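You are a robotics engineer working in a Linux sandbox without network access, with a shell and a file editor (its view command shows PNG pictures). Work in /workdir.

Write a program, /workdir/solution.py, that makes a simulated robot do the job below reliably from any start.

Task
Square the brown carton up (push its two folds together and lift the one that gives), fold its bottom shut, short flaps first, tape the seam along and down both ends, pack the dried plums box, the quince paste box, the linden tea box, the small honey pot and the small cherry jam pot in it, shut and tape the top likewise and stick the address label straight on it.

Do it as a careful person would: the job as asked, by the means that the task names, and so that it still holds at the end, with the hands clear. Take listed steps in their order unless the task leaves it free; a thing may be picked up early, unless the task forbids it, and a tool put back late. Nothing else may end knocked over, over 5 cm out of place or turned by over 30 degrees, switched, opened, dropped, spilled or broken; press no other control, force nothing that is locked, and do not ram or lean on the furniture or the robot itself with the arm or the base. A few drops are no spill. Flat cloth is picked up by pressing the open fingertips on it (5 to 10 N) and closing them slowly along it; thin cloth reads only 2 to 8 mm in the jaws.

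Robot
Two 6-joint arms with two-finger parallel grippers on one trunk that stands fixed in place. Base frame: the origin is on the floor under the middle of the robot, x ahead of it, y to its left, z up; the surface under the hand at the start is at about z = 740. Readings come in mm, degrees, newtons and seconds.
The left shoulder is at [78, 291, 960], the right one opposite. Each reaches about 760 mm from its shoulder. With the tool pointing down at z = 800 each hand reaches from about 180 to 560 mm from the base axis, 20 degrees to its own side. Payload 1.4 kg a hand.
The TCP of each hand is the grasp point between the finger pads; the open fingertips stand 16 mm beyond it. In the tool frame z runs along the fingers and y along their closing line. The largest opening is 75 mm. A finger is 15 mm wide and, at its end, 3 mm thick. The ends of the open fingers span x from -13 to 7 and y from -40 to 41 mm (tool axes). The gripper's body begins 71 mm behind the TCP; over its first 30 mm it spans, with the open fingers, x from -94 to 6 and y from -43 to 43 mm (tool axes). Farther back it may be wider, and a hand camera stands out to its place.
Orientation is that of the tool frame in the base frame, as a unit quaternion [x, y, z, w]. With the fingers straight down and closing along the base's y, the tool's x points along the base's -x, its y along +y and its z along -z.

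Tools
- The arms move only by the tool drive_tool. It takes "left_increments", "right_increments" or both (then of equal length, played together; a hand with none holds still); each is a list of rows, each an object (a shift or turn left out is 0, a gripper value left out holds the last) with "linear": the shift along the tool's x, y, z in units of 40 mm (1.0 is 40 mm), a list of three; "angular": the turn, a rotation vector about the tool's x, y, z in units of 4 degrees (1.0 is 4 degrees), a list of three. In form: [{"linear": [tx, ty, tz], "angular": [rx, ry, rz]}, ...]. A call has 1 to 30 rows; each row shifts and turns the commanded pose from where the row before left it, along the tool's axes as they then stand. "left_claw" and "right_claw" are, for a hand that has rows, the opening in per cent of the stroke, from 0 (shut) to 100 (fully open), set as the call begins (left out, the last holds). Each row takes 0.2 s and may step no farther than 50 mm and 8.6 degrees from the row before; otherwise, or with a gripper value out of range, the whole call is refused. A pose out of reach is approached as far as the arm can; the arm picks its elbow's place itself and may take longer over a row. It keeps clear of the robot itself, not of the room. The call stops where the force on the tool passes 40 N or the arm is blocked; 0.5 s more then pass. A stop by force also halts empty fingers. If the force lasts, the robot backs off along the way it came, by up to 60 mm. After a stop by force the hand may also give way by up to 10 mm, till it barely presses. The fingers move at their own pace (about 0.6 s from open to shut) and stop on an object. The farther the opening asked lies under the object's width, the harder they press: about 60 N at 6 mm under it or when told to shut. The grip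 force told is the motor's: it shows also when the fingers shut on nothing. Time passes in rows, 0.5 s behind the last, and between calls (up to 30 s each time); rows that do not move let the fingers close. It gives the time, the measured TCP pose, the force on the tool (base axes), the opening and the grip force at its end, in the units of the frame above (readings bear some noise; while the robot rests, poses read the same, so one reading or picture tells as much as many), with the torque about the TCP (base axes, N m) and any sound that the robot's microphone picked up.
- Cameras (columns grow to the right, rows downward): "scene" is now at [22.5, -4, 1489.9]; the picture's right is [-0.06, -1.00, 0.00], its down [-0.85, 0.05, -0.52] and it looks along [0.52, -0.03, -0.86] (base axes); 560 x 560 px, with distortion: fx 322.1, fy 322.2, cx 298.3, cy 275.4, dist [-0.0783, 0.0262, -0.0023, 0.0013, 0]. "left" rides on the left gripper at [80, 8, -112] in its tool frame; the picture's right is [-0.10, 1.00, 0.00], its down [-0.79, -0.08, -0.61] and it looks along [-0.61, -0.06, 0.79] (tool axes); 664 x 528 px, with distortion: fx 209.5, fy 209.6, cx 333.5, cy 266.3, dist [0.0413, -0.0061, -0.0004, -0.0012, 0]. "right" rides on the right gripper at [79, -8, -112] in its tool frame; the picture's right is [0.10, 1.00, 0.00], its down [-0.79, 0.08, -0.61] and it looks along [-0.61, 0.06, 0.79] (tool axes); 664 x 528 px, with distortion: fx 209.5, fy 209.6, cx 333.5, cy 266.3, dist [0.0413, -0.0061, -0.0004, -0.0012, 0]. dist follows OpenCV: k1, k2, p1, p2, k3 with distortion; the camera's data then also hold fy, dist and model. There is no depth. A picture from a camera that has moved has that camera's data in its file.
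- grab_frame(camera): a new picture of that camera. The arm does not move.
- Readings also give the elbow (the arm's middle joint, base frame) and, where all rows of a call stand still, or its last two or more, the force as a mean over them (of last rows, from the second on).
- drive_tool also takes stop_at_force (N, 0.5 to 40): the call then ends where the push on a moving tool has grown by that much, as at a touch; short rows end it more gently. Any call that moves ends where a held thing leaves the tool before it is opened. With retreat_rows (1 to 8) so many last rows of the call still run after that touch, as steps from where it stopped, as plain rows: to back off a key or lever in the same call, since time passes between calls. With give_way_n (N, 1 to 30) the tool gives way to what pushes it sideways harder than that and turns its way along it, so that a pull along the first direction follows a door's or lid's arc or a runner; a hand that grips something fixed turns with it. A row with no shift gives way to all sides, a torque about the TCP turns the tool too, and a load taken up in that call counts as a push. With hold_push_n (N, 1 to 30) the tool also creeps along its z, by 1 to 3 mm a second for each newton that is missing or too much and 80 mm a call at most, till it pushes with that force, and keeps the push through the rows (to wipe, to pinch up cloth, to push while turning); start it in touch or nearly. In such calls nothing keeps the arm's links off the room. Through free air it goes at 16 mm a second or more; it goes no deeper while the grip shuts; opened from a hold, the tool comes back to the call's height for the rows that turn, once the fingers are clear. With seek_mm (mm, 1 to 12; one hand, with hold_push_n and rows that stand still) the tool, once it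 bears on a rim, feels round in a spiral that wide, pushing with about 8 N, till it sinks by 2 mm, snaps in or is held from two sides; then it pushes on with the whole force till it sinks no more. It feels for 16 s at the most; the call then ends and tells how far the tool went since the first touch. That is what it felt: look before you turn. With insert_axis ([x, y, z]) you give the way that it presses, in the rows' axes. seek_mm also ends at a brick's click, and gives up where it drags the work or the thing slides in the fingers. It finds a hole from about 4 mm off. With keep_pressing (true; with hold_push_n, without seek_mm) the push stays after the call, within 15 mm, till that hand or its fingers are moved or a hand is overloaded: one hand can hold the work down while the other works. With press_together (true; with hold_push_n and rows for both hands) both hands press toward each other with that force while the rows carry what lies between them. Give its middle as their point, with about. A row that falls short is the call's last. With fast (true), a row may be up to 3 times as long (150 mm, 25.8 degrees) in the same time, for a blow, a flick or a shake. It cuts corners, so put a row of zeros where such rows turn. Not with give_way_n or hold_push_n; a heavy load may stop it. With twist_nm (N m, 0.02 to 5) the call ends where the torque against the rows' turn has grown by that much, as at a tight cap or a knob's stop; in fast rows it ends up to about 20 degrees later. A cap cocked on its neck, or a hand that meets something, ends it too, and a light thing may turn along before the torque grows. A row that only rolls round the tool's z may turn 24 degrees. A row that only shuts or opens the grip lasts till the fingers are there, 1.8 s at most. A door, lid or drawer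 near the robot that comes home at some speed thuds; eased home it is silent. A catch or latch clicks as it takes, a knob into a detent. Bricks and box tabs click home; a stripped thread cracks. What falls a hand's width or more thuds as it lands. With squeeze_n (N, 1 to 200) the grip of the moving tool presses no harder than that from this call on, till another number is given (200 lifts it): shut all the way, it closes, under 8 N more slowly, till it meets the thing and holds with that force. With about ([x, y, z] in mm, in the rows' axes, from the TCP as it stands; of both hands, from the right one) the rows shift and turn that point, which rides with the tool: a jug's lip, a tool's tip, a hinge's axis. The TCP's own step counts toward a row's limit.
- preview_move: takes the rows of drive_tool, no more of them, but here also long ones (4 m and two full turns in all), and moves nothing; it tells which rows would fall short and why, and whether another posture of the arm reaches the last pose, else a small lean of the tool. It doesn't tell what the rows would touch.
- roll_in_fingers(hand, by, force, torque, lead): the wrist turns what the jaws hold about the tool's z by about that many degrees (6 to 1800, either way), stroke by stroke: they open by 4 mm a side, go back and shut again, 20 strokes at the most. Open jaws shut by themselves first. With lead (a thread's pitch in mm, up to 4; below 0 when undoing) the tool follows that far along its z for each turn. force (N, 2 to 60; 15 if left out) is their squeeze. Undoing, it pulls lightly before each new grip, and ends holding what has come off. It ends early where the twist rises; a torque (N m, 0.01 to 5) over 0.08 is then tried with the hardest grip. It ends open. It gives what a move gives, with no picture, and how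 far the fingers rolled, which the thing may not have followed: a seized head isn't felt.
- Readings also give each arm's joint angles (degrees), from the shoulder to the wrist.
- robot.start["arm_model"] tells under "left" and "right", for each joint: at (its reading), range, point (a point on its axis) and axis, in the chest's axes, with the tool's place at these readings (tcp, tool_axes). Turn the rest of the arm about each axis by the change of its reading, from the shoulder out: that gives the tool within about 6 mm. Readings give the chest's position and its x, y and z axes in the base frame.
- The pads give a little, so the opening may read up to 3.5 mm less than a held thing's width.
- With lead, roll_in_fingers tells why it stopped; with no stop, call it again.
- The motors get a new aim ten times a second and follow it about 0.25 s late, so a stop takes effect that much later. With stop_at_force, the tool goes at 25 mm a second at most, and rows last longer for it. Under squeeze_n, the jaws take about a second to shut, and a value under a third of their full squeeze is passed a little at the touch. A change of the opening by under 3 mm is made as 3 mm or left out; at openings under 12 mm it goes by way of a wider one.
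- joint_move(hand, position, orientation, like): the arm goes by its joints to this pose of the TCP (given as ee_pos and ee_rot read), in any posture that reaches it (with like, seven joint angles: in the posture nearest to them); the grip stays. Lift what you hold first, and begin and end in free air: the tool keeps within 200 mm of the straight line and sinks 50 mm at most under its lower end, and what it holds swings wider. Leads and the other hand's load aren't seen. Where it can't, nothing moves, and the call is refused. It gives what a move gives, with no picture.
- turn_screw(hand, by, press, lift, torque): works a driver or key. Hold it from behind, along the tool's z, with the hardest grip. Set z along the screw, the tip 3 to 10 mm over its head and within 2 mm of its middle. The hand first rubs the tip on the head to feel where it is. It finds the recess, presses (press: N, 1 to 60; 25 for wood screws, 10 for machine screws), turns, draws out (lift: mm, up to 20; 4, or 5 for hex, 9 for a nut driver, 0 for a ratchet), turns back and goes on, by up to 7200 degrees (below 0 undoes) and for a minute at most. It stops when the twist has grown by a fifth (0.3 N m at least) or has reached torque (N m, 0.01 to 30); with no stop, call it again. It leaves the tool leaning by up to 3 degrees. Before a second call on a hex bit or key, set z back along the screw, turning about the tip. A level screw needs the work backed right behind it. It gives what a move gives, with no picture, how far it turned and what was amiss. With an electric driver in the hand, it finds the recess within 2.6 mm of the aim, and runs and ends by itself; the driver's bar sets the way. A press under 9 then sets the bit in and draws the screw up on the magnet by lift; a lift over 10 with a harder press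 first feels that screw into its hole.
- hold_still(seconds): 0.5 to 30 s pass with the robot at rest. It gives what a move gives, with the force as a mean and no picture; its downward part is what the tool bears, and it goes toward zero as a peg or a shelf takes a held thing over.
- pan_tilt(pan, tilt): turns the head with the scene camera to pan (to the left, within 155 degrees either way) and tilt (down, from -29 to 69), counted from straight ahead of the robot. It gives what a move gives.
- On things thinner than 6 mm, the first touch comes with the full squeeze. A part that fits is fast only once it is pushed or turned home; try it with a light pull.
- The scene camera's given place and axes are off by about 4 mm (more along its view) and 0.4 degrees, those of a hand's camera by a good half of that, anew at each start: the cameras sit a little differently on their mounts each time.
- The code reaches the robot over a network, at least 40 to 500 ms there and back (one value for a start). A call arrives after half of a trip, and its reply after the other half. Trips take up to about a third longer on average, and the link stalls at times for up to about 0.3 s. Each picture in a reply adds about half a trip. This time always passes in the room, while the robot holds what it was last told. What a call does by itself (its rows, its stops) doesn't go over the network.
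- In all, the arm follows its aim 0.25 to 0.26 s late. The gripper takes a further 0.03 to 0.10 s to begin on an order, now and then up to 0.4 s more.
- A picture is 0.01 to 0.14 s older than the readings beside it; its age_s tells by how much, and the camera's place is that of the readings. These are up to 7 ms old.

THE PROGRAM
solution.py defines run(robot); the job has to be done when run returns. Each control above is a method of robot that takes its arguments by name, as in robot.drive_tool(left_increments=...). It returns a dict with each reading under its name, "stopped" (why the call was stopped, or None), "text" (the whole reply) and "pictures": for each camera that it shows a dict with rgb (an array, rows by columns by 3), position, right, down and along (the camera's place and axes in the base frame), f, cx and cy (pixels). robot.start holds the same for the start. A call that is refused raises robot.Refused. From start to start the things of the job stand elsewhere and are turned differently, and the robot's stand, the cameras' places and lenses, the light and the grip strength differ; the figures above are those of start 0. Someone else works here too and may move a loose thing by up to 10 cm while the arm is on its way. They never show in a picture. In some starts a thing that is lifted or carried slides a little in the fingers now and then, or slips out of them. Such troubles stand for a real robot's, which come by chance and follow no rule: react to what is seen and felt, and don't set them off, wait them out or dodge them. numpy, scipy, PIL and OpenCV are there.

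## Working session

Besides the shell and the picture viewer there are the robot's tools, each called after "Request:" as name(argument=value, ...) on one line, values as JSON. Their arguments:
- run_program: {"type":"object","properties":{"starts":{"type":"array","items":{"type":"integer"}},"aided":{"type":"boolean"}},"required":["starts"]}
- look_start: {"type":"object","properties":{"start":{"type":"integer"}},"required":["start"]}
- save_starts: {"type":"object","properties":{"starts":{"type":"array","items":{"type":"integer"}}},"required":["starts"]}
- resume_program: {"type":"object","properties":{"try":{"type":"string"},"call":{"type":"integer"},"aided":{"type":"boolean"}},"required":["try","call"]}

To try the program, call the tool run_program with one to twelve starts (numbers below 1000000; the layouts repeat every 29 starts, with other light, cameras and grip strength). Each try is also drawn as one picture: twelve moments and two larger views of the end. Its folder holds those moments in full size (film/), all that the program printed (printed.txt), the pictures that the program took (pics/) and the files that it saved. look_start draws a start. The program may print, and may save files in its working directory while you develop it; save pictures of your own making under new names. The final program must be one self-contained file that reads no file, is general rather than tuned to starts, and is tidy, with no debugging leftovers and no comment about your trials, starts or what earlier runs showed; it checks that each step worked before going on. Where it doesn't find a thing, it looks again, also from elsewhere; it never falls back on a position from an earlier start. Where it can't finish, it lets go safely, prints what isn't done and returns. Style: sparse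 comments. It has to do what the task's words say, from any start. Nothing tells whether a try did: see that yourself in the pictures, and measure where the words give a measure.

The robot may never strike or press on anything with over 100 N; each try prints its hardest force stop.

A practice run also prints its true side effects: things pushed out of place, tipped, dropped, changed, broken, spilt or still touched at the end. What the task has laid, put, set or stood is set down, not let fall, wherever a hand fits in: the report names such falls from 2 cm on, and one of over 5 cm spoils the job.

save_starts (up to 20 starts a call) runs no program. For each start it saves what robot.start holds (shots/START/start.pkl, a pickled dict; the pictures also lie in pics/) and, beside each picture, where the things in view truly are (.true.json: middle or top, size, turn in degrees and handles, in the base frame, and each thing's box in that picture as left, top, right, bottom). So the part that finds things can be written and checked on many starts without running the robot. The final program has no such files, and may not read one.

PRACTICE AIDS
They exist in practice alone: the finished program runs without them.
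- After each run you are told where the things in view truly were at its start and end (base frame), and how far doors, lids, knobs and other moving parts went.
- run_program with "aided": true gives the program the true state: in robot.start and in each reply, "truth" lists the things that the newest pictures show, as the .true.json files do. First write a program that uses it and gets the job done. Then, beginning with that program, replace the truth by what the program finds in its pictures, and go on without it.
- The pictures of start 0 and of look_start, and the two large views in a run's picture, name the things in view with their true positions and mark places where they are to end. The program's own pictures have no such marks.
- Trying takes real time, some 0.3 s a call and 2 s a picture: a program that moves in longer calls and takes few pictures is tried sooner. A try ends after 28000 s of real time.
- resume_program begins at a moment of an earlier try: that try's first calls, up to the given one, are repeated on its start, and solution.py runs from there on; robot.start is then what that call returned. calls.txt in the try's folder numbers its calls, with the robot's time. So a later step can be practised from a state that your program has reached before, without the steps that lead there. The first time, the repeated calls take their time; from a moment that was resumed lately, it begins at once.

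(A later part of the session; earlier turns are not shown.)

```bash
cd /workdir && cat dev/rig.py
```

```text
"""dev wrapper round Mover: logging, truth, resume state, dry runs"""
import sys,pickle,glob,traceback; sys.path[:0]=['/workdir/src','/workdir/dev']
from c_stroke import *
np.set_printoptions(precision=1,suppress=True,linewidth=190)
LOG=open('log.txt','w')
def log(*a): print(*a,file=LOG,flush=True)
CAL={'left':([0.07,-0.24,1.23,-1.04,1.12,5.24],[-1.8,-1.9,0,-0.05,-0.39,0.03]),'right':([-0.16,-0.6,1.43,-1.2,0.25,6.6],[2.3,-1.5,-4,0.06,0.09,0.09])}
def P(x,y,z,yaw=0,pitch=0,roll=0): return frame([x,y,z],turn(Z,yaw)@turn(Y,-pitch)@DOWN@turn(Z,roll))
def tip(T,t=(0,0,15)): return T@frame(-np.array(t,float))
class Rig(Mover):
    dry=None; states=[]; truth={}
    def __init__(s,robot):
        real=robot.start
        if 'arm_model' not in real or 'left' not in real.get('pictures',{}): robot.start=pickle.load(open('/workdir/shots/12/start.pkl','rb'))
        super().__init__(robot); robot.start=s.reply=real; s.mem={}; s.n=0; s.k=0
        for h,a in s.arms.items():
            a.offset=np.array(CAL[h][0]); a.lens=nudge(a.lens,np.array(CAL[h][1])); a.read(real); a.reset()
        rec=s.dry[0] if s.dry else None
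        if real['time']>0 and not s.dry:
            for f in sorted(glob.glob('/workdir/runs/*/state.pkl'))[::-1]:
                r=[r for r in pickle.load(open(f,'rb')) if abs(r[0]-real['time'])<.06 and np.allclose(r[1],list(real['left_ee_pos'])+list(real['right_ee_pos']),atol=.5)]
                if r: rec=r[-1]; log('resumed',f); break
            else: raise Trouble('no state')
        if rec:
            arms,s.mem=pickle.loads(rec[2])
            for h in SIDES: vars(s.arms[h]).update(vars(arms[h]))
        s.blocks=s.mem.setdefault('blocks',s.blocks)
        s.world(real.get('truth') or [])
    def world(s,truth):
        for t in truth:
            if 'size' in t and 'centre' in t and not t['name'].startswith(('brown','address')) and not(t['name']=='red tape gun' and s.mem.get('held')):
                if t['name']!='leaflet': s.blocks[t['name']]=[block(frame(t['centre'],turn(Z,t['yaw'])),t['size'])]
        if s.mem.get('packed'): [s.blocks.pop(n,None) for n in SLOTS]
        s.blocks.setdefault('leaflet',[block(frame([790,-50,880]),[80,420,280])])
    def keep(s,r):
        if s.dry: return
        s.states.append((r['time'],list(r['left_ee_pos'])+list(r['right_ee_pos']),pickle.dumps((s.arms,s.mem)))); pickle.dump(s.states,open('state.pkl','wb'))
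    def take(s,r):
        s.n+=1
        if s.dry:
            for a in s.arms.values(): a.read_q=a.aim-a.offset; a.read_pose=a.forward(a.read_q)
            return r
        super().take(r); s.keep(r)
        extra=[l for l in r['text'].split('\n') if not l.startswith(('left_','right_','time','chest','head','left joints','right joints','stops so far')) and l]
        if extra and not(getattr(s,'mute',0) and all(e.startswith('heard') for e in extra)): log('   TEXT',*extra)
        if 'out of reach' in r['text']: raise Trouble('fell short')
        return r
    def drive(s,paths,leads=None,**k):
        n=max(map(len,paths.values())); B={}
        for a in s.arms.values():
            B[a]=a.balls(np.array(padded(paths.get(a,[a.aim]),n))-a.offset+np.array(padded((leads or {}).get(a,[a.lead]),n)))
        o=['%s self %.0f'%(a.side,d) for a in paths for d in[s.self_room(B[a]).min()] if d<0]
        d=ball_distance(*B.values()).min(); o+=['arms %.0f'%d]*int(d<30)
        for a in paths:
            b=a.balls(paths[a])
            o+=['%s %s %.0f'%(a.side,nm,d) for nm,bl in s.blocks.items() if nm not in('carton','table',*SLOTS) for d in [min(box_distance(b,*x).min() for x in bl)] if d<3]
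        if o: (print if s.dry else log)('WARN line',[f for f in traceback.extract_stack() if f.filename.endswith('solution.py')][-1].lineno,*o)
        ok=super().drive(paths,leads,**k)
        if not ok: s.keep(s.reply)
        return ok
    def grip(s,a,mm,**k):
        if s.dry: a.width=mm
        w=super().grip(a,mm,**k); log(a.side,'grip',w); return w
    def force(s,a):
        lag=a.sent_q-a.read_q-a.rub*DEADBAND*.7; M=np.degrees(a.jacobian(a.q)[1][:3].T/1000/STIFFNESS[:,None])/DEADBAND[:,None]
        return np.linalg.lstsq(M,lag/DEADBAND,rcond=None)[0]
    def rep(s,*arms):
        for a in arms: log('  ',a.side,'at',a.pose[:3,3],'err',gap(a.goal,a.pose),'F',s.force(a),'w',a.width)
    def wait(s,t): s.take(s.robot.hold_still(seconds=t))
    def look(s,c):
        g=s.robot.grab_frame(camera=c); p=g['pictures'][c]
        T=camera_pose(p) if c=='scene' else s.arms[c].pose@s.arms[c].lens
        if not s.dry: pickle.dump((c,p,T,{h:(a.pose,a.width) for h,a in s.arms.items()},g.get('truth')),open('shot%02d.pkl'%s.k,'wb'))
        s.k+=1; s.truth={t['name']:t for t in g.get('truth') or []}
        if not s.dry: s.world(s.truth.values()); s.keep(g if 'left_ee_pos' in g else dict(s.reply,time=g.get('time',-1)))
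        return p
    def box(s,cams=('scene',),guess=None):
        """true carton frame: origin mid box, x to right wall, y to front wall, z to top"""
        if s.dry:
            if guess is not None: s.mem['B']=guess
            B=s.mem['B']; s.a=s.mem['a']
        else:
            T={}
            for c in cams: s.look(c); T.update(s.truth)
            a=next((t['now'] for n,t in T.items() if n.endswith(('left wall','right wall'))),None) or next((180-t['now'] for n,t in T.items() if n.endswith('back wall')),90)
            c,n=np.cos(np.radians(a)),np.sin(np.radians(a)); k=153.
            mid={'front':np.array([0,k/2]),'back':np.array([k*c,k/2-k*n]),'left':np.array([-111.5+k*c/2,k/2-k*n/2]),'right':np.array([111.5+k*c/2,k/2-k*n/2])}
            P_,Q=[],[]; fl=s.mem.setdefault('flaps',{})
            for nm,t in T.items():
                w=nm.split()
                if nm=='brown carton': P_.append([0,k/2,0]); Q.append(t['centre'])
                elif nm=='brown carton inside': P_.append([0,0,-44.5]); Q.append(t['top'])
                elif nm.endswith('wall'): P_.append([*mid[w[2]],0]); Q.append(t['centre'])
                elif nm.endswith('flap'): P_.append([*mid[w[2]],(51 if w[2] in('front','back') else 47)*(1 if w[3]=='top' else -1)]); Q.append(t['pivot']); fl[w[2][0]+w[3][0]]=t['now']
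            P_,Q=np.array(P_),np.array(Q); R,res=Rotation.align_vectors(Q-Q.mean(0),P_-P_.mean(0)); R=R.as_matrix()
            B=frame(Q.mean(0)-R@P_.mean(0),R)
            log('#%d t=%.0f BOX a=%.1f'%(s.k-1,s.reply['time'],a),B[:3,3],'x',(B[:3,0]*100).round(),'z',(B[:3,2]*100).round(),'res %.1f'%(res/len(Q)**.5),' '.join('%s%s=%.0f'%(n.split()[2][0],n.split()[3][0],t['now']) for n,t in sorted(T.items()) if 'flap' in n and abs(t['now'])>1.5))
            s.a=s.mem['a']=a; s.mem['B']=B
        fl=s.mem.get('flaps',{}); ext=[51+76*max(max(np.cos(np.radians(fl.get(w+e,0))),0) for w in 'fblr') for e in 'bt']
        s.blocks['carton']=[block(B@frame([0,0,(ext[1]-ext[0])/2]),[227,157,sum(ext)])]
        if not s.dry: s.keep(dict(s.reply))
        return B
def mframe(B):
    y=B[:3,0]*np.sign(B[1,0]); return frame(B[:3,3],turn(Z,heading(y)-90))
def uframe(B):
    """standing carton: x along the seam toward the left, z up"""
    x=B[:3,0]*np.sign(B[1,0]); return frame(B[:3,3],turn(Z,heading(x)))
def describe(R): z=R[:,2]; return '(lean %.0f to %.0f, x to %.0f)'%(np.degrees(np.arccos(-z[2])),heading(z),heading(R[:,0]))
def flap_plan(b,arm,U,flap,marks,angles,pair=None,radius=55,along=0,wall=None):
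    keys=[]
    for m in marks:
        an={**angles,flap:m}
        if pair: an[pair]=m
        keys.append((apply(flap_frame(U,flap,m),[along,4+22*(m==0),radius+15*(m==0)]),panels(U,an)+([wall] if wall else [])))
    axes,sc=plan_stroke(b,arm,keys)
    (print if b.dry else log)(arm.side,flap,sc,*[describe(R) for R in axes])
    def path(A,out=0,N=0):
        F=[flap_frame(U,flap,a) for a in A]
        return arm,place_tool(blend(axes,marks,A),np.array([apply(f,[along,4+out,radius]) for f in F])),np.array([-f[:3,1] for f in F])*np.reshape(N,(-1,1))
    return path
HOME={'left':P(300,230,1030,0,10),'right':P(300,-230,1030,0,10)}
def home(b,*arms):
    for a in arms or b.arms.values(): b.travel(a,HOME[a.side])
def pinch_fold(b,flap,U,U2,U3,an,N=8,tq=250,top=76,hold=False):
    L=b.left; w=L.width; L.width=4; rest=.6*(top-7)+3
    st=[(flap_frame(U2,flap,m),0,panels(U2,{**an,flap:m})) for m in np.linspace(0,top,4)]
    st=[(flap_frame(U,flap,0),50,[]),(flap_frame(U,flap,0),0,[])]+st+[(flap_frame(U3,flap,rest),k,[]) for k in(0,50)]
    s,a,h=best_hold(b,[L],flap_holds(flap),st); L.width=w
    (print if b.dry else log)('%.0f'%s,h[:3,3],h[:3,2]*100,h[:3,0]*100)
    at=lambda m,U=U2:flap_frame(U,flap,m)@h
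    b.grip(L,36); b.travel(L,at(0,U)@frame([0,0,-50]),margin=10); b.slide(L,at(0,U)); b.settle(L); b.grip(L,0)
    b.slide(L,frame([0,0,2])@at(0,U),frame([0,0,2])@at(0),at(0),mm=8); b.box(guess=U2)
    def W(m):
        F=flap_frame(U2,flap,m); f=-Z*N; ax=np.cross(F[:3,1],F[:3,2])
        return np.r_[f,np.cross(F[:3,3]-at(m)[:3,3],f)+ax*tq]
    def fold(m0,m): A=np.linspace(m0,m,int(abs(m-m0)/3)+2)[1:]; b.push((L,[at(x) for x in A],[W(x) for x in A]))
    if hold:
        R=b.right; V=uframe(b.mem['B']); s,H=bar_hold(b,V,flap,an); (print if b.dry else log)('bar %.0f'%s); bar=lambda x,z:V@frame([x,0,z])@H
        b.grip(R,0); b.travel(R,bar(-25,100),margin=8); b.slide(R,bar(0,45)); b.settle(R); Hs=np.arange(40,-1,-4)
        b.push((R,[bar(0,z) for z in Hs],np.outer(np.interp(Hs,[0,35],[5,0]),-Z))); b.box(); b.rep(R)
    fold(0,36); b.box()
    if hold: b.slide(R,bar(0,45),bar(-25,100)); home(b,R); b.box()
    fold(36,top); b.box()
    b.push((L,[at(x) for x in np.linspace(top,rest,8)])); b.slide(L,at(rest,U3),mm=8); b.grip(L,36); b.slide(L,at(rest,U3)@frame([0,0,-50])); an[flap]=rest-3
    return uframe(b.box(guess=U3))
ROLLER=np.array([206,-33,0.])
GRIP=frame([12,0,-3],turn(Y,-35)@DOWN)
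BACK=frame([25,0,-3],turn(Y,-20)@DOWN@turn(Z,180))
GUN=np.vstack([chain([-72,0,0],[40,0,0],17,5),*[[[100+28*np.cos(t),26+28*np.sin(t),0,30]] for t in np.arange(0,6.2,.9)],*[chain([150,-15,z],[200,-25,z],19,3) for z in(-12,12)]])
def pickgun(b,G,hold,a=None):
    a=a or b.right; T=G@hold; b.grip(a,60); b.travel(a,T@frame([0,0,-60])); b.slide(a,T,mm=8); b.settle(a); b.grip(a,0)
    b.blocks.pop('red tape gun',None); b.mem['held']=1; b.mem['hold']=hold
    a.weight=4.5; a.middle=apply(inverse(hold),[76,14,5]); a.load=np.c_[apply(inverse(hold),GUN[:,:3]),GUN[:,3]]
    b.slide(a,frame([0,0,20])@T,mm=4); b.slide(a,frame([0,0,120])@T)
def gunat(U,s,h,th):
    """roller axis at s along the seam, h over the carton's middle; travels toward +x"""
    return U@frame([s,0,h],np.c_[-Z,-X,Y]@turn(Z,-th))@frame(-ROLLER)
def roof(U,along,h,lean=30,flip=1):
    return U@tip(frame([along,0,HALF[2]+2+h],turn(Y,lean)@pointing(-Z,Y*flip)),TIP)
def seam(d):
    """roller axis (s,h) and inward normal at distance d along the tape's way; d=0 at the first edge's start of rounding"""
    a,t,r=HALF[0]+1.8,HALF[2]+1.8,12; q=r*np.pi/2
    if d<0: ang,p=0,(-a,t+d)
    elif d<q: ang,p=d/r,(-a,t)
    elif d<q+2*a: ang,p=np.pi/2,(d-q-a,t)
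    elif d<2*q+2*a: ang,p=(d-2*a)/r,(a,t)
    else: ang,p=np.pi,(a,t-(d-2*q-2*a))
    n=np.array([np.cos(ang),0,-np.sin(ang)]); return np.array([p[0],0,p[1]])-r*n,n
def roll(b,U,D,th,N,out=0,pull=0,**k):
    R=b.right; hold=b.mem['hold']; D,th,N,out=np.broadcast_arrays(np.atleast_1d(D),th,N,out); Ts,Ws=[],[]
    for d,t,f,o in zip(D,th,N,out):
        p,n=seam(d); p=p-o*n; T=gunat(U,p[0],p[2],t)@hold; F=U[:3,:3]@(n*f+np.cross(n,Y)*pull)
        Ts.append(T); Ws.append(np.r_[F,np.cross(apply(U,p)-T[:3,3],F)])
    return b.follow(R,Ts,np.array(Ws),apply(inverse(hold),ROLLER),[U[:3,:3]@seam(d)[1] if f>0 else None for d,f in zip(D,N)],**k)
def gunlog(b,U):
    R=b.right; G=R.pose@inverse(b.mem['hold']); t=b.truth.get('red tape gun')
    log('   roller',apply(inverse(U),apply(G,ROLLER)),'true-est',U[:3,:3].T@(t['centre']-apply(G,[66.7,17.7,0])) if t else None,'F',-U[:3,:3].T@(b.reply['right_ft_force']+Z*R.weight),'bias',R.bias,[n for n in b.truth if 'tape' in n and 'gun' not in n])
def fine(b,U,D,th,N,out=0,step=1,**k):
    D,th,N,out=np.broadcast_arrays(np.atleast_1d(D),th,N,out); o=[]; b.mute=True
    for i in range(0,len(D),step):
        s=slice(i,i+step); ok=roll(b,U,D[s],th[s],N[s],out[s],step=step,**k)
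        p=apply(inverse(U),apply(b.right.pose@inverse(b.mem['hold']),ROLLER))
        h=[l[7:] for l in b.reply['text'].split('\n') if l.startswith('heard')]
        o.append('%.0f/%.1f:(%.0f,%.1f)%s'%(D[s][-1],N[s][-1],p[0],p[2],'*'+h[0].upper() if h else ''))
        if not ok: o.append('STOP'); break
    b.mute=False; log(' '.join(o))
Q=12*np.pi/2; END=2*Q+2*(HALF[0]+1.8)
def corner(b,U,d0,d1,th0,th1,N=4,step=3):
    """release at d0, round the edge in the air, press again at d1"""
    fine(b,U,[d0]*2,th0,[1.5,0],[0,1.5],step=2)
    D=np.linspace(d0,d1,10)[1:]; fine(b,U,D,np.linspace(th0,th1,10)[1:],0,[3,4,4,4,4,4,4,3,2],step=3)
    fine(b,U,[d1]*5,th1,[0,0,1,2.5,N],[2,.5,0,0,0],step=1)
def viewpose(b,a,cam,target,ups=(25,32,18)):
    d=unit(np.array(target,float)-cam); Ts=[]
    for up in ups:
        v=np.array([0,-np.sin(np.radians(up)),np.cos(np.radians(up))]); R0=Rotation.align_vectors([d],[v])[0].as_matrix()
        Ts+=[frame(cam,turn(d,r)@R0)@inverse(a.lens) for r in range(0,360,10)]
    q,r=a.joints(np.array(Ts)); sc=np.minimum(np.minimum(r*1.5,b.room(a,q)+5),25)
    (print if b.dry else log)('view %.0f'%sc.max()); return Ts[sc.argmax()]
def probe(b,arm,way,step=9,most=6):
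    """moves along way until the hand stays behind; returns the pose there"""
    start=arm.goal; off=way@(arm.pose[:3,3]-start[:3,3]); at=0
    for _ in range(most):
        b.slide(arm,frame(way*(at+step))@start,mm=3)
        now=way@(arm.pose[:3,3]-start[:3,3])-off
        if now-at<step*.4: return arm.pose
        at=now
    raise Trouble('nothing felt')
def steady_pose(b,arm,U,others,points,lean=62):
    A=ATTITUDES[-ATTITUDES[:,2,2]>np.cos(np.radians(lean))]
    T=np.concatenate([place_tool(A,apply(U,p)) for p in points]); q,r=arm.joints(T); T,q,r=T[r>6],q[r>6],r[r>6]; bl=arm.balls(q)
    ok=(bl[:,LINK_BALLS:,2]-bl[:,LINK_BALLS:,3]).min(1)>T[0,2,3]-22
    low=(bl[:,LINK_BALLS:,2]-bl[:,LINK_BALLS:,3]).min(1)-apply(U,points[0])[2]
    c=np.min([ball_distance(bl,o[None])-25 for o in others]+[b.self_room(bl)+10,r*1.5,np.full(len(r),35)],0)+8*-T[:,2,2]-99*(low<-5)
    k=c.argmax(); (print if b.dry else log)('steady %.0f'%c[k],apply(inverse(U),apply(T[k],TIP)),describe(T[k][:3,:3])); return T[k]
def tape(b,U,T1=5,T2=-50):
    L,R=b.left,b.right; hold=b.mem['hold']; x=U[:3,0]
    g=lambda d,th,out:gunat(U,*(seam(d)[0]-out*seam(d)[1])[[0,2]],th)@hold
    at=lambda T:apply(inverse(U),apply(T@inverse(hold),ROLLER))
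    b.travel(R,g(Q+25,T1,16),margin=5); b.settle(R)
    dh=0 if b.dry else at(probe(b,R,-Z))[2]-seam(Q+25)[0][2]-.7
    U=U@frame([0,0,dh]); b.slide(R,g(Q+25,T1,16),g(Q/2,T1,20),g(-10,T1,16),g(-48,T1,16),mm=8); b.settle(R)
    ds=0 if b.dry else at(probe(b,R,x))[0]-seam(-48)[0][0]+.7
    U=U@frame([ds,0,0]); log('felt',ds,dh)
    fine(b,U,-48,T1,[1,2.5,4],step=3); fine(b,U,np.linspace(-45,-10,12),T1,4,step=3)
    corner(b,U,-10,Q+8,T1,T1)
    fine(b,U,np.arange(Q+13,125,5),T1,6,step=4); b.box()
    b.push((L,[L.goal]*4,np.outer([12,8,4,0],-Z))); b.slide(L,frame([0,0,40])@L.goal)
    b.travel(L,P(400,330,1080,20,20),ignore=['carton']); b.grip(L,0)
    D=np.linspace(125,END-Q-9,24); fine(b,U,D,np.interp(D,[130,D[-1]],[T1,T2]),6,step=4); fine(b,U,D[-1],T2,[3,1],step=2); b.box()
    if not b.dry: dh=at(R.pose)[2]+1-seam(D[-1])[0][2]; U=U@frame([0,0,dh]); log('dh',dh)
    T=steady_pose(b,L,U,R.balls(R.solve([g(d,T2,0) for d in(D[-1],END,END+45)])),[[s,-52,52.5] for s in(-40,10,60)])
    b.travel(L,frame([0,0,25])@T,margin=5); b.settle(L); b.slide(L,T,mm=5); b.push((L,[T]*4,np.outer([3,6,9,12],-Z))); b.box()
    corner(b,U,D[-1],END+15,T2,T2)
    fine(b,U,np.linspace(END+18,END+45,10),T2,4,step=2); b.box()
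    fine(b,U,END+45,T2,[3,2,1,0],step=2); fine(b,U,END+45,T2,0,np.arange(4,30,5),step=3)
    b.push((L,[T]*4,np.outer([9,6,3,0],-Z))); b.slide(L,frame([0,0,40])@T); b.travel(L,P(400,330,1080,20,20),ignore=['carton']); b.box()
def putgun(b,G):
    a=b.right; T=G@b.mem['hold']; b.travel(a,frame([0,0,70])@T); b.settle(a); b.slide(a,frame([0,0,8])@T,frame([0,0,-2])@T,mm=5)
    a.weight=0; b.push((a,[T]*3)); b.grip(a,60); a.load=np.zeros((0,4)); b.mem['held']=0; b.slide(a,T@frame([0,0,-70])); b.mem['G']=G
def gunframe(b,G):
    t=b.truth.get('red tape gun') if not b.dry else None
    return frame(t['centre'],turn(Z,t['yaw']))@frame([-66.7,-17.7,0]) if t else G
def shut(b,U):
    L=b.left; b.grip(L,75); r=lambda h:roof(U,60,h,28,-1)
    b.travel(L,r(80),margin=8); b.settle(L)
    H=np.arange(75,-1,-5); b.push((L,[r(h) for h in H],np.outer(np.interp(H,[0,45,55],[20,6,0]),-Z))); L.busy=True
    return uframe(b.box())
def pivots(b,U,p,lifts):
    o=[]
    for a in (b.left,b.right):
        s=SIGN[a.side]; pt=apply(U,[s*113.5,*p]); slab=block(U@frame([0,0,30]),[227,300,300])
        axes,sc=plan_stroke(b,a,[(pt+Z*h,[slab]) for h in lifts]); (print if b.dry else log)(a.side,sc,describe(axes[0]),describe(axes[-1]))
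        o.append((a,pt,axes[0],-s*U[:3,0]))
    def go(H,out,N,**k):
        H,out,N=np.broadcast_arrays(np.atleast_1d(H),out,N)
        return b.push(*[(a,place_tool(np.array([R]*len(H)),pt+np.outer(H,Z)-np.outer(out,n)),np.outer(N,n)) for a,pt,R,n in o],**k)
    for a,pt,R,n in o: b.grip(a,0); b.travel(a,place_tool(R[None],pt-n*25)[0],margin=5); b.settle(a)
    return go
def tumble(b,B,two,axis,spin,goal,closed=True,N=8,w=74):
    """turns the carton a quarter turn about a level axis; goal=(x,y,change of heading)"""
    one=b.other(two); corn=np.array(list(itertools.product((-113.5,113.5),(-78,78),(-52 if closed else -126,126))))
    h0=heading(axis); M0=frame(apply(B,[0,0,8*closed]),turn(Z,h0)); pts=apply(inverse(M0)@B,corn); half=113.5 if abs(axis@B[:3,0])>.7 else 78.3
    def at(t,lift=0):
        R=turn(Z,h0+t*goal[2])@turn(X,spin*t)
        return frame([*(M0[:2,3]+t*(np.array(goal[:2])-M0[:2,3])),740-(pts@R[2]).min()+lift],R)
    slab=lambda M:[block(M,[2*half,360,360])]
    holds=np.array([frame([half,0,0],turn(X,ph)@turn(Y,90-cone)@DOWN@turn(Z,fl))@frame([-(6 if fl==0 else -8),0,-14.5]) for ph in range(-180,180,10) for cone in(10,20,30,40,50) for fl in(0,180)])
    b.grip(two,w); b.grip(one,0)
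    st=[(at(0),25,[])]+[(at(t,8),0,slab(at(t,8))) for t in(0,.25,.5,.75,1)]+[(at(1),25,[])]
    s,_,H=best_hold(b,[two],holds,st,point=np.array([0,0,15.]),excuse=48)
    pr=lambda M,o=0:apply(M,[-half-o,0,0]); marks=[0,.5,1]
    axes,sc=plan_stroke(b,one,[(pr(at(t),o),slab(at(t))) for t,o in((0,16),(0,0),(.5,0),(1,0),(1,16))]); axes=axes[[0,2,4]]
    (print if b.dry else log)('two %.0f'%s,describe((at(0)@H)[:3,:3]),describe((at(1)@H)[:3,:3]),'one',sc,describe(axes[0]),describe(axes[-1]))
    TL=lambda t,l,o:at(t,l)@frame([o,0,0])@H
    TR=lambda t,l,o:place_tool(blend(axes,marks,[t]),pr(at(t,l),o))[0]
    def go(t,l,o,n,**k):
        A=np.array(np.broadcast_arrays(np.atleast_1d(t),l,o,n)).T; F=np.array([at(a[0])[:3,0]*a[3] for a in A])
        return b.push((two,[TL(*a[:3]) for a in A],-F),(one,[TR(*a[:3]) for a in A],F),**k)
    for a,T in((two,TL),(one,TR)): b.travel(a,T(0,0,16),margin=5); b.settle(a)
    def chk(t,l=0): B2=b.box(); log('    off',gap(at(t,l)@inverse(M0)@B,B2)); b.rep(two,one)
    go(0,0,np.linspace(12,0,4),0); go(0,0,0,np.linspace(0,N,5)[1:]); chk(0)
    ts=np.linspace(0,1,21)[1:]; go(ts[:10],np.interp(ts[:10],[0,.15],[0,6]),0,N); chk(.5,6)
    go(ts[10:],np.interp(ts[10:],[.85,1],[6,-2]),0,N); chk(1)
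    go(1,0,0,np.linspace(N,0,5)[1:]); go(1,0,np.linspace(4,16,4),0)
    if b.dry: b.mem['B']=at(1)@inverse(M0)@B
    return b.box()
def vhold(corner,psi,skew,flip,dip,w):
    c=np.array([113.5*corner[0],78.3*corner[1],0]); n=unit([-corner[0],-corner[1],0]); out=[]
    for p,s,f,d in zip(*np.broadcast_arrays(np.atleast_1d(psi),skew,flip,dip)):
        z=turn(Z,p)@n; A=pointing(z,np.cross(Z,z))@turn(Z,s); y=A[:,1]
        mid=c+np.array([-corner[0]*abs(y[0]),-corner[1]*abs(y[1]),0])*w/2
        A=A@turn(Y,d)@turn(Z,f); out.append(frame(mid,A)@frame([1,0,-14]))
    return np.array(out)
def turn_over(b,U,goal,spin=180,N=7,w=62,top=938,dz=0):
    k=1 if heading(U[:3,0])<90 else -1; d=unit([113.5,78.3*k,0]); top=top if spin else U[2,3]+4; zs=[U[2,3],top,792.5 if spin else U[2,3]]; corner={b.left:(1,k),b.right:(-1,-k)}; pick={}; sg=1 if spin else -1
    def at(t,z):
        M=frame([*(U[:2,3]+t*(np.array(goal[:2])-U[:2,3])),z],turn(Z,t*goal[2])@U[:3,:3]@turn(d,spin*t)); return M
    G=np.array(list(itertools.product((-20,-10,0,10,20),(-20,-10,0,10,20),(0,180),(0,10,20,30,40),(10,20,30,40))),float)
    pose=lambda a,G,t,z,o:at(t,z)@frame([0,0,dz])@vhold(corner[a],G[:,0],G[:,1],G[:,2],G[:,3]*(1-t)-sg*G[:,4]*t,w)@frame([0,0,-o])
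    keys=[(0,zs[0],45),(0,zs[0],0)]+[(t,top,0) for t in np.linspace(0,1,7)]+[(1,zs[2],0),(1,zs[2],45)]
    for a in corner:
        b.grip(a,w); q,r=a.joints(np.array([pose(a,G,*k) for k in keys])); S=np.minimum(22,r.min(0)*1.5)-99*(np.abs(np.diff(q,axis=0)).max((0,2))>70)
        good=np.flatnonzero(S>0); ex=np.r_[np.zeros(LINK_BALLS),99.*(np.linalg.norm(hand_balls(w)[:,[0,2]]-[0,15],axis=1)<24)]
        for row,(t,z,o) in zip(q[:,good],keys):
            bl=a.balls(row); S[good]=np.min([S[good],b.room(a,row,0,['carton'],alone=True)+5,(box_distance(bl,at(t,z)@frame([0,0,-37 if U[2,3]>830 else 37]),np.array([113.5,78.3,89]))+ex).min(-1)+12],0)
        k=(S-np.abs(G[:,:2]).sum(1)*.15-G[:,3:].sum(1)*.03).argmax(); pick[a]=G[k:k+1]; (print if b.dry else log)(a.side,S[k],G[k])
    def go(t,z,o,n,**k):
        A=np.array(np.broadcast_arrays(np.atleast_1d(t),z,o,n)).T; F=np.array([at(r[0],0)[:3,:3]@d*r[3] for r in A])
        return b.push(*[(a,[pose(a,pick[a],*r[:3])[0] for r in A],-F*SIGN[a.side]) for a in corner],**k)
    for a in corner: b.travel(a,pose(a,pick[a],0,zs[0],45)[0],margin=5); b.settle(a)
    B=b.mem['B']
    def chk(t,z): B2=b.box(); log('    off',gap(at(t,z)@inverse(U)@B,B2)); b.rep(*corner)
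    go(0,zs[0],np.linspace(38,0,7),0); go(0,zs[0],0,np.linspace(0,N,5)[1:]); chk(0,zs[0])
    go(0,np.linspace(zs[0],top,9)[1:],0,N); chk(0,top)
    for t0 in(0,1/3,2/3): go(t0+np.linspace(0,1/3,11)[1:],top,0,N); chk(t0+1/3,top)
    go(1,np.linspace(top,zs[2]-2,16)[1:],0,N); chk(1,zs[2])
    go(1,zs[2],0,np.linspace(N,0,5)[1:]); go(1,zs[2],np.linspace(5,45,6),0)
    if b.dry: b.mem['B']=at(1,zs[2])@inverse(U)@B
    return b.box()
SLOTS={'dried plums box':(-25,30,0,18),'linden tea box':(-26,-27,0,20),'small honey pot':(28,30,0,0),'small cherry jam pot':(28,-27,0,0),'quince paste box':(-20,24,40,0)}
def item(b,name):
    t=b.mem.setdefault('items',{}); 
    if not b.dry:
        for c in('scene','left','right'):
            b.look(c)
            if name in b.truth: t[name]=b.truth[name]; break
    t=t.get(name) or {x['name']:x for x in __import__('json').load(open('/workdir/shots/12/pics/000_scene.true.json'))['things']}.get(name) or dict(centre=[563,-473,761],yaw=0,size=[52,52,43])
    return frame(t['centre'],turn(Z,t['yaw'])),np.array(t['size'])
def pack(b,U,name,N=15):
    a=b.left if 'box' in name else b.right; I,size=item(b,name); x,y,z,off=SLOTS[name]; y=y*np.sign(U[0,1]); out=turn(Z,180*(x<0)); h=size[2]
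    grip=np.array([-off,0,h/2-14]); yaws=(0,180) if 'box' in name else range(0,360,15)
    cand=[(yaw,lam) for yaw in yaws for lam in range(0,26,4)]
    holds=np.array([frame(axes=turn(Z,yaw))@tip(frame(grip,turn(Y,-lam)@DOWN),TIP) for yaw,lam in cand])
    b.blocks.pop(name,None); b.grip(a,75)
    s,_,H=best_hold(b,[a],holds,[(I,0,[]),(I,50,[]),(frame([0,0,60])@I,0,[])],ignore=(),penalty=np.array([abs(l-10)*.3 for _,l in cand]))
    (print if b.dry else log)(name,size,'%.0f'%s,describe((I@H)[:3,:3])); T=I@H
    b.blocks[name]=[block(I,size)]; b.travel(a,T@frame([0,0,-50]),margin=10); b.settle(a); b.slide(a,T,mm=8); b.settle(a); w=b.grip(a,0,squeeze_n=N); b.wait(.5); log('w',a.width,b.reply[a.side+'_finger_force']); b.blocks.pop(name)
    if b.dry: a.width=size[1]
    a.load=np.array([[*apply(inverse(H),[k,0,0]),32] for k in(-18,0,18)]); b.slide(a,frame([0,0,60])@T)
    R=turn(X,10*np.sign(y))@out@turn(Y,-12)@DOWN
    at=lambda x,y,z:U@tip(frame([x,y,z],R),TIP); z0=-45.3+z+h-14+12
    hi=lambda z:U@tip(frame([x*.6,y*.4,z],turn(Y,-7)@out@turn(Y,-20)@DOWN if 0 else turn(X,-6*np.sign(U[0,1])*-1)@out@turn(Y,-20)@DOWN),TIP)
    b.travel(a,hi(124+h),margin=8); b.settle(a); b.slide(a,at(x*.4,y*.6,z0+60),at(x,y,z0+15),at(x,y,z0),mm=8); b.settle(a,times=2); b.rep(a)
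    b.look('scene'); log('   held',apply(inverse(U),b.truth[name]['centre']) if name in b.truth else None)
    b.grip(a,size[1]+8,squeeze_n=200); a.load=np.zeros((0,4)); b.slide(a,at(x,y*.9,z0+15),at(x*.4,y*.5,z0+60),hi(150))
    b.travel(a,HOME[a.side]); U2=U if b.dry else b.box()
    log('   in',*[(n.split()[1],apply(inverse(U),t['centre']),t.get('tilt')) for n,t in b.truth.items() if n in SLOTS and abs(t['centre'][1])<130])
    for n in SLOTS:
        if n in b.truth and abs(b.truth[n]['centre'][1])<130: b.blocks.pop(n,None)
def short_flaps(b,U,tops):
    L,R=b.left,b.right; an={f:0 for f in SHORT_FLAPS+LONG_FLAPS}
    b.grip(L,0); b.grip(R,0); marks=[0,30,60,90,115,135]; x=U[:3,0]
    ps=[flap_plan(b,a,U,(s,0),marks,an,(-s,0),wall=screen(U[:3,3],x)) for a,s in((L,1),(R,-1))]
    for p in ps: a,T,_=p([0],30); b.travel(a,T[0])
    b.push(*[(p([0])[0],line(p([0],30)[1][0],p([0],0)[1][0],6)) for p in ps]); b.box()
    for A in(np.arange(3,46,3),np.arange(48,91,3),np.arange(93,136,3)):
        b.push(*[p(np.minimum(A,t),0,np.interp(A,[0,45],[.5,2])) for p,t in zip(ps,tops)])
    b.push(*[p([t]*3,0,5) for p,t in zip(ps,tops)]); b.box(); b.rep(L,R)
    b.push(*[p(np.linspace(t,50,16),5,0) for p,t in zip(ps,tops)])
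    b.push(*[(a,line(a.goal,frame(Z*50+x*SIGN[a.side]*30)@a.goal)) for a in(L,R)]); home(b); return uframe(b.box())
def carry(b,U,U2,an):
    best=None
    for a in b.arms.values(): a.width,a.w0=20,a.width
    for flap in LONG_FLAPS:
        holds=np.array([frame([al,0,52],turn(Y,sl)@pointing(-Z,Y*f)) for al in(-50,0,50) for sl in range(-45,46,15) for f in(1,-1)])
        st=[(flap_frame(u,flap,an[flap]),k,panels(u,an)) for u in(U,U2) for k in(0,45)]
        r=best_hold(b,[b.left,b.right],holds,st,excuse=60,penalty=np.abs(holds[:,0,3])*.02)
        if best is None or r[0]>best[0]: best=(*r,flap)
    for a in b.arms.values(): a.width=a.w0
    s,a,h,flap=best; (print if b.dry else log)('carry %.0f'%s,a.side,flap,h[:3,3],h[:3,2]*100)
    at=lambda U:flap_frame(U,flap,an[flap])@h
    b.grip(a,36); b.travel(a,at(U)@frame([0,0,-45]),margin=10); b.slide(a,at(U)); b.settle(a); b.grip(a,0)
    b.slide(a,frame([0,0,2])@at(U),frame([0,0,2])@at(U2),at(U2),mm=8); b.rep(a); b.grip(a,36); b.slide(a,at(U2)@frame([0,0,-45])); home(b,a)
    return uframe(b.box(guess=U2))
def bar_hold(b,U,flap,an):
    R=b.right; w=R.width; R.width=0
    holds=np.array([frame([62,-16*flap[1],47],turn(Z,yw)@turn(X,s)@turn(Y,-52.5)@DOWN@turn(Z,180))@frame([8,0,-14]) for s in range(-40,41,5) for yw in(-10,0,10)])
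    bl=[p for i,p in enumerate(panels(U,{**an,flap:30})) if i>3 or i%2==0]
    s,_,H=best_hold(b,[R],holds,[(U,0,bl),(U@frame([0,0,45]),0,bl),(U@frame([-25,0,100]),0,[])],excuse=0); R.width=w
    return s,H
```

```bash
cd /workdir && cat dev/steps.py; echo ------; cat runs/026_start12/solution.py; echo ------; cat runs/034_start12/solution.py; echo -----; cat runs/035_start12/solution.py
```

```text
from rig0 import *
def tip(T,t=(0,0,15)): return T@frame(-np.array(t,float))
def kframe(b):
    t={x['name']:x for x in b.robot.start['truth']}['brown carton']
    return frame([*t['centre'][:2],740],turn(Z,t['yaw']+90))
def box(b,cams=('scene',)):
    """true carton frame: origin mid box, x to right wall, y to front wall, z to top"""
    T={}
    if getattr(b,'dry',0) and 'B' in b.mem: b.a=b.mem['a']; return b.mem['B']
    if getattr(b,'dry',0) and 'K' in b.mem: b.a=60; return b.mem['K']@frame([0,0,75],np.c_[-Y,-Z,X])
    for c in cams: b.look(c); T.update(b.truth)
    a=next(t['now'] for n,t in T.items() if n.endswith(('left wall','right wall'))) if any(n.endswith(('left wall','right wall')) for n in T) else 90
    c,s=np.cos(np.radians(a)),np.sin(np.radians(a)); k=146.5+3.5*c
    mid={'front':np.array([0,73.25]),'back':np.array([k*c,73.25-k*s]),'left':np.array([-108.25+k*c/2,73.25-k*s/2]),'right':np.array([108.25+k*c/2,73.25-k*s/2])}
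    P_,Q=[],[]
    for n,t in T.items():
        w=n.split()
        if n=='brown carton': P_.append([0,73.25,0]); Q.append(t['centre'])
        elif n=='brown carton inside': P_.append([0,-3,-45]); Q.append(t['top'])
        elif n.endswith('wall'): P_.append([*mid[w[2]],0]); Q.append(t['centre'])
        elif n.endswith('flap'): P_.append([*mid[w[2]],(51 if w[2] in('front','back') else 47)*(1 if w[3]=='top' else -1)]); Q.append(t['pivot'])
    P_,Q=np.array(P_),np.array(Q); R,res=Rotation.align_vectors(Q-Q.mean(0),P_-P_.mean(0)); R=R.as_matrix()
    B=frame(Q.mean(0)-R@P_.mean(0),R)
    log(b.n,'  BOX a=%.1f'%a,B[:3,3],'x',(B[:3,0]*100).round(),'z',(B[:3,2]*100).round(),'res %.1f'%(res/len(Q)**.5),' '.join('%s_%s=%.0f'%(n.split()[2][:2],n.split()[3][0],t['now']) for n,t in sorted(T.items()) if 'flap' in n and abs(t['now'])>1.5))
    b.a=b.mem['a']=a; b.mem['B']=B; return B
def kfrom(B): return frame([*apply(B,[0,73.25,0])[:2],740],turn(Z,heading(B[:3,0])+90))
def drag(b,h,K,K2,N=6):
    at=lambda K,z=0:tip(K@frame([0,-50,10+z],turn(Y,-20)@DOWN))
    b.jgo(h,at(K,100)); b.go(h,at(K,8),at(K),mm=12)
    k=h[0].upper(); P_=lambda p,F:b.push(**{k:p,'F'+k:F})
    P_([at(K)]*3,np.outer([.4,.7,1],-Z*N))
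    d=unit(K2[:3,3]-K[:3,3]); P_(line(at(K),at(K2),6),-Z*N+d*N*.4); P_([at(K2)]*2,-Z*N*.5); P_(line(at(K2),at(K2,100),15),0)
def sqL(K,a,out=0,z=0): return K@tip(frame([0,113+out,z-2+np.interp(a,[60,115],[0,2])],turn(X,-np.interp(a,[0,60,120],[30,30,58]))@DOWN))
def sqR(K,a,out=0,z=0):
    t=np.radians(a); R=turn(X,np.interp(a,[8,30,90],[6,6,-18]))@turn(Y,-np.interp(a,[10,70],[0,20]))@DOWN
    return K@tip(frame([0,-110-150*np.cos(t)-out,150*np.sin(t)+6+z],R),(0,6,15-np.interp(a,[2,60],[12,10])))
def sqF(K,a):
    t=np.radians(a); d=np.array([0,220+150*np.cos(t),-150*np.sin(t)]); F=np.interp(a,[8,17,30,45,60,90],[22,15,8.5,5.5,4.2,3.2])
    return K[:3,:3]@(unit(d)*F-Z*np.interp(a,[20,60,90],[0,1.2,6]))
def sqgo(b,K,A,D=-Z*4):
    F=np.array([sqF(K,a) for a in A])
    b.push([sqL(K,a) for a in A],[sqR(K,a) for a in A],D-F*[1,1,0],F)
def square(b,K):
    up=frame([0,0,90]); D=-Z*4; t=np.linspace(0,1,6)[1:]; y=K[:3,1]
    b.grip('left',0); b.grip('right',0)
    b.jgo('left',up@sqL(K,2,6)); b.jgo('right',up@sqR(K,2,12))
    b.go('left',sqL(K,2,6,15),sqL(K,2,6,2)); b.go('right',sqR(K,2,12,15),sqR(K,2,12,2))
    b.push(L=[sqL(K,2,6)]*3,FL=np.outer([.4,.7,1],D))
    b.push([sqL(K,2,6-6*s) for s in t],[sqR(K,2,12-12*s) for s in t],D,0)
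    F=np.outer(np.linspace(0,22,11)[1:],y)
    b.push([sqL(K,2)]*10,[sqR(K,2)]*10,D-F,F)
    sqgo(b,K,np.arange(3,10.1,1)); box(b)
    sqgo(b,K,np.arange(11,30.1,1.5)); box(b)
    sqgo(b,K,np.arange(32,60.1,2)); box(b)
ROLLER=np.array([206,-33,0.])
def gframe(b):
    t={x['name']:x for x in b.robot.start['truth']}['red tape gun']
    return frame(t['centre'],turn(Z,t['yaw']))@frame([-66.7,-17.7,0])
GRIP=frame([12,0,-3],turn(Y,-35)@DOWN)
def pickgun(b,G,GRIP=GRIP):
    T=G@GRIP; a=b.right
    b.jgo('right',frame([0,0,110])@T); b.go('right',T@frame([0,0,-50]),T,mm=12,rest=4); b.grip('right',0)
    a.weight=4.2; a.middle=apply(inverse(GRIP),[100,10,0])
    b.go('right',frame([0,0,20])@T,mm=4); b.go('right',frame([0,0,200])@T,rest=5)
def gunpose(p,th,out=-90,GRIP=GRIP):
    z=level(out); return frame(p,np.c_[-Z,np.cross(z,-Z),z]@turn(Z,-th))@frame(-ROLLER)@GRIP
BACK=frame([25,0,-3],turn(Y,-20)@DOWN@turn(Z,180))
def park(b,G2,GRIP=GRIP):
    a=b.right; T=G2@GRIP
    b.go('right',frame([0,0,100])@T,mm=12); b.go('right',frame([0,0,10])@T,frame([0,0,-3])@T,mm=6); a.weight=0; b.push(R=[T]*3)
    b.grip('right',100); b.go('right',frame([0,0,170])@T); b.mem['G']=G2
def vR(K,a,w=36,back=0):
    t=np.radians(a); lean=np.interp(a,[50,100,175],[40,35,4]); l=np.radians(lean)
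    d2=w*np.sin(l)/np.sin(t); d1=w*np.cos(l)+d2*np.cos(t)      # along right wall, along top
    c=np.array([0,-108-148*np.cos(t),148*np.sin(t)+4]); inner=c+[0,d1,0]
    return K@frame(inner,turn(X,lean)@turn(Y,-15)@DOWN)@frame([0,-w/2,-15-back])
def oR(K,a,d=128,out=0):
    t=np.radians(a); u=np.array([0,-np.cos(t),np.sin(t)]); n=np.array([0,-np.sin(t),-np.cos(t)])
    R=turn(X,np.interp(a,[90,110,150,175],[18,35,25,10]))@turn(Y,-20)@DOWN
    return K@tip(frame(np.array([0,-110,2])+u*d+n*(2+out),R)), K[:3,:3]@u, K[:3,:3]@n
def mframe(B):
    y=B[:3,0]*np.sign(B[1,0]); return frame(B[:3,3],turn(Z,heading(y)-90))
def palm(M,h,g,out=0,beta=50):
    s=SIGN[h]; d=turn(Y,-g)@-Z; z=np.cos(np.radians(beta))*d-s*np.sin(np.radians(beta))*Y
    x=-s*np.cos(np.radians(beta))*Y-np.sin(np.radians(beta))*d
    return M@tip(frame([0,s*(110+out),0],np.c_[x,np.cross(z,x),z]),(6,0,15))
def flip(b,M,M2,g0=60,g1=-30,N=6,top=905):
    for h in SIDES:
        b.free(h); b.grip(h,85); b.jgo(h,frame([0,0,70])@palm(M,h,g0,50)); b.go(h,palm(M,h,g0,50),palm(M,h,g0,10))
    def mv(Ms,gs,outs,Ns,**k):
        n=max(np.size(gs),np.size(outs),np.size(Ns),len(Ms)); Ms=Ms*(n//len(Ms)); gs,outs,Ns=[np.broadcast_to(v,n) for v in(gs,outs,Ns)]
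        F=np.array([m[:3,1]*f for m,f in zip(Ms,Ns)])
        b.push(*[[palm(m,h,g,o) for m,g,o in zip(Ms,gs,outs)] for h in SIDES],-F,F,**k)
    mv([M],g0,np.linspace(10,0,5),0); mv([M],g0,0,np.linspace(0,N,6)); box(b)
    U=frame([0,0,top-M[2,3]])@M; U2=frame([0,0,top-M2[2,3]])@M2
    mv(line(M,U,10),g0,0,N); box(b)
    mv([nudge(U,gap(U,U2)*t) for t in np.linspace(0,1,24)],np.linspace(g0,g1,24),0,N); box(b)
    mv(line(U2,M2,6),g1,0,N); box(b); mv([M2],g1,0,np.linspace(N,0,4)); mv([M2],g1,np.linspace(0,60,8),0)
------
import sys; sys.path.insert(0,'/workdir/dev')
from steps import *
def oR(K,a,d=128,out=0):
    t=np.radians(a); u=np.array([0,-np.cos(t),np.sin(t)]); n=np.array([0,-np.sin(t),-np.cos(t)])
    R=turn(X,np.interp(a,[90,110,150,175],[18,35,25,10]))@turn(Y,-20)@DOWN
    return K@tip(frame(np.array([0,-110,2])+u*d+n*(2+out),R)), K[:3,:3]@u, K[:3,:3]@n
def run(robot):
    b=Rig(robot); b.quiet=True; K=b.mem['K']
    sqgo(b,K,np.arange(62,90.1,2)); box(b); b.rep('right')
    log(b.right.pose[:3,3],sqR(K,90)[:3,3],oR(K,90)[0][:3,3])
    def F(a,f): T,u,n=oR(K,a); return -n*np.interp(a,[90,175],[3.3,5.5])-u*f
    R=line(sqR(K,90),oR(K,90)[0],5,4); b.push([sqL(K,90)]*len(R),R,-Z*4-F(90,0),F(90,0)); box(b)
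    A=np.arange(92,128.1,2); FF=np.array([F(a,np.interp(a,[92,128],[0,2.5])) for a in A])
    b.push([sqL(K,a) for a in A],[oR(K,a)[0] for a in A],-Z*4-FF*[1,1,0]*.7,FF); box(b); b.rep('right')
    b.push(L=line(b.left.goal,frame([0,60,50])@b.left.goal,10),FL=0); b.go('left',P(350,260,960,-10,20)); box(b)
    for a0,a1 in((130,150),(152,174)):
        A=np.arange(a0,a1+.1,2); b.push(R=[oR(K,a)[0] for a in A],FR=[F(a,np.interp(a,[128,175],[2.5,0])) for a in A]); box(b); b.rep('right')
    for a0,a1 in((174,130),(130,100),(100,70)):
        b.push(R=[oR(K,x,out=3)[0] for x in np.arange(a0,a1-.1,-2)],FR=0); box(b)
    b.push(R=line(b.right.goal,frame([0,-60,20])@b.right.goal,10)); box(b)
    b.take(robot.hold_still(seconds=20)); box(b)
------
import sys; sys.path.insert(0,'/workdir/dev')
from rig import *
def pinch(M,bend,yaw=20,back=0,y=-20,d=26):
    H=M@frame([-50.5,y,76],turn(Y,bend))
    return H@frame([-d,0,0],pointing(level(yaw),-Z))@frame([0,0,-back])
def run(robot):
    b=Rig(robot); L,R=b.left,b.right
    M=mframe(b.box()); T=pinch(M,22); T[:3,3]=pinch(M,0)[:3,3]+[0,0,10]
    b.travel(L,P(330,330,1000,10,20))
    b.grip(R,74); b.travel(R,T@frame([0,0,-75])); b.slide(R,T); b.settle(R)
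    b.box()
    b.push((R,line(T,pinch(M,22),4)),right_claw=0); b.rep(R); b.box()
    M2=frame([385,-100,866],turn(Z,10)@turn(Y,90))
    ts=np.linspace(0,1,17)[1:]
    def at(t):
        m=nudge(M,gap(M,M2)*t); th=np.radians(90*t); m[2,3]=740+126*np.sin(th)+77*np.cos(th)+12*np.sin(np.pi*t)+45*t; return m
    b.push((R,[pinch(at(t),22-36*t) for t in ts]),rest=0)
    for i in range(7):
        B=b.box(); b.wait(.5); log('   tcp in box',apply(inverse(B),R.pose[:3,3]),(inverse(B)@R.pose)[:3,2]*100,R.width,b.reply['right_finger_force'])
    b.look('right')
-----
import sys; sys.path.insert(0,'/workdir/dev')
from rig import *
def run(robot):
    b=Rig(robot); L,R=b.left,b.right
    B=b.box(); H=inverse(B)@R.goal
    B1=frame([-92,10,0])@swing(B[:3,3],Z,12)@B
    b.slide(R,frame([0,0,12])@B@H,frame([0,0,12])@B1@H,frame([0,0,-3])@B1@H,mm=8); B=b.box(guess=B1); H=inverse(B)@R.goal
    edge=apply(B,[0,76.5,126]); hinge=np.array([0,-76.5,-50.5]); rest=np.degrees(np.arccos(-B[2,2])); log(rest)
    ax=-B[:3,0]
    b.push((R,[swing(edge,ax,rest*t)@B@swing(hinge,X,(rest-4)*t)@H for t in np.linspace(0,1,12)[1:]])); b.rep(R); b.box(guess=swing(edge,ax,rest)@B)
    b.grip(R,30); b.box()
    b.slide(R,R.goal@frame([0,0,-65])); b.box(); b.travel(R,P(330,-350,1020,10,30)); b.box(); b.wait(.5)
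```

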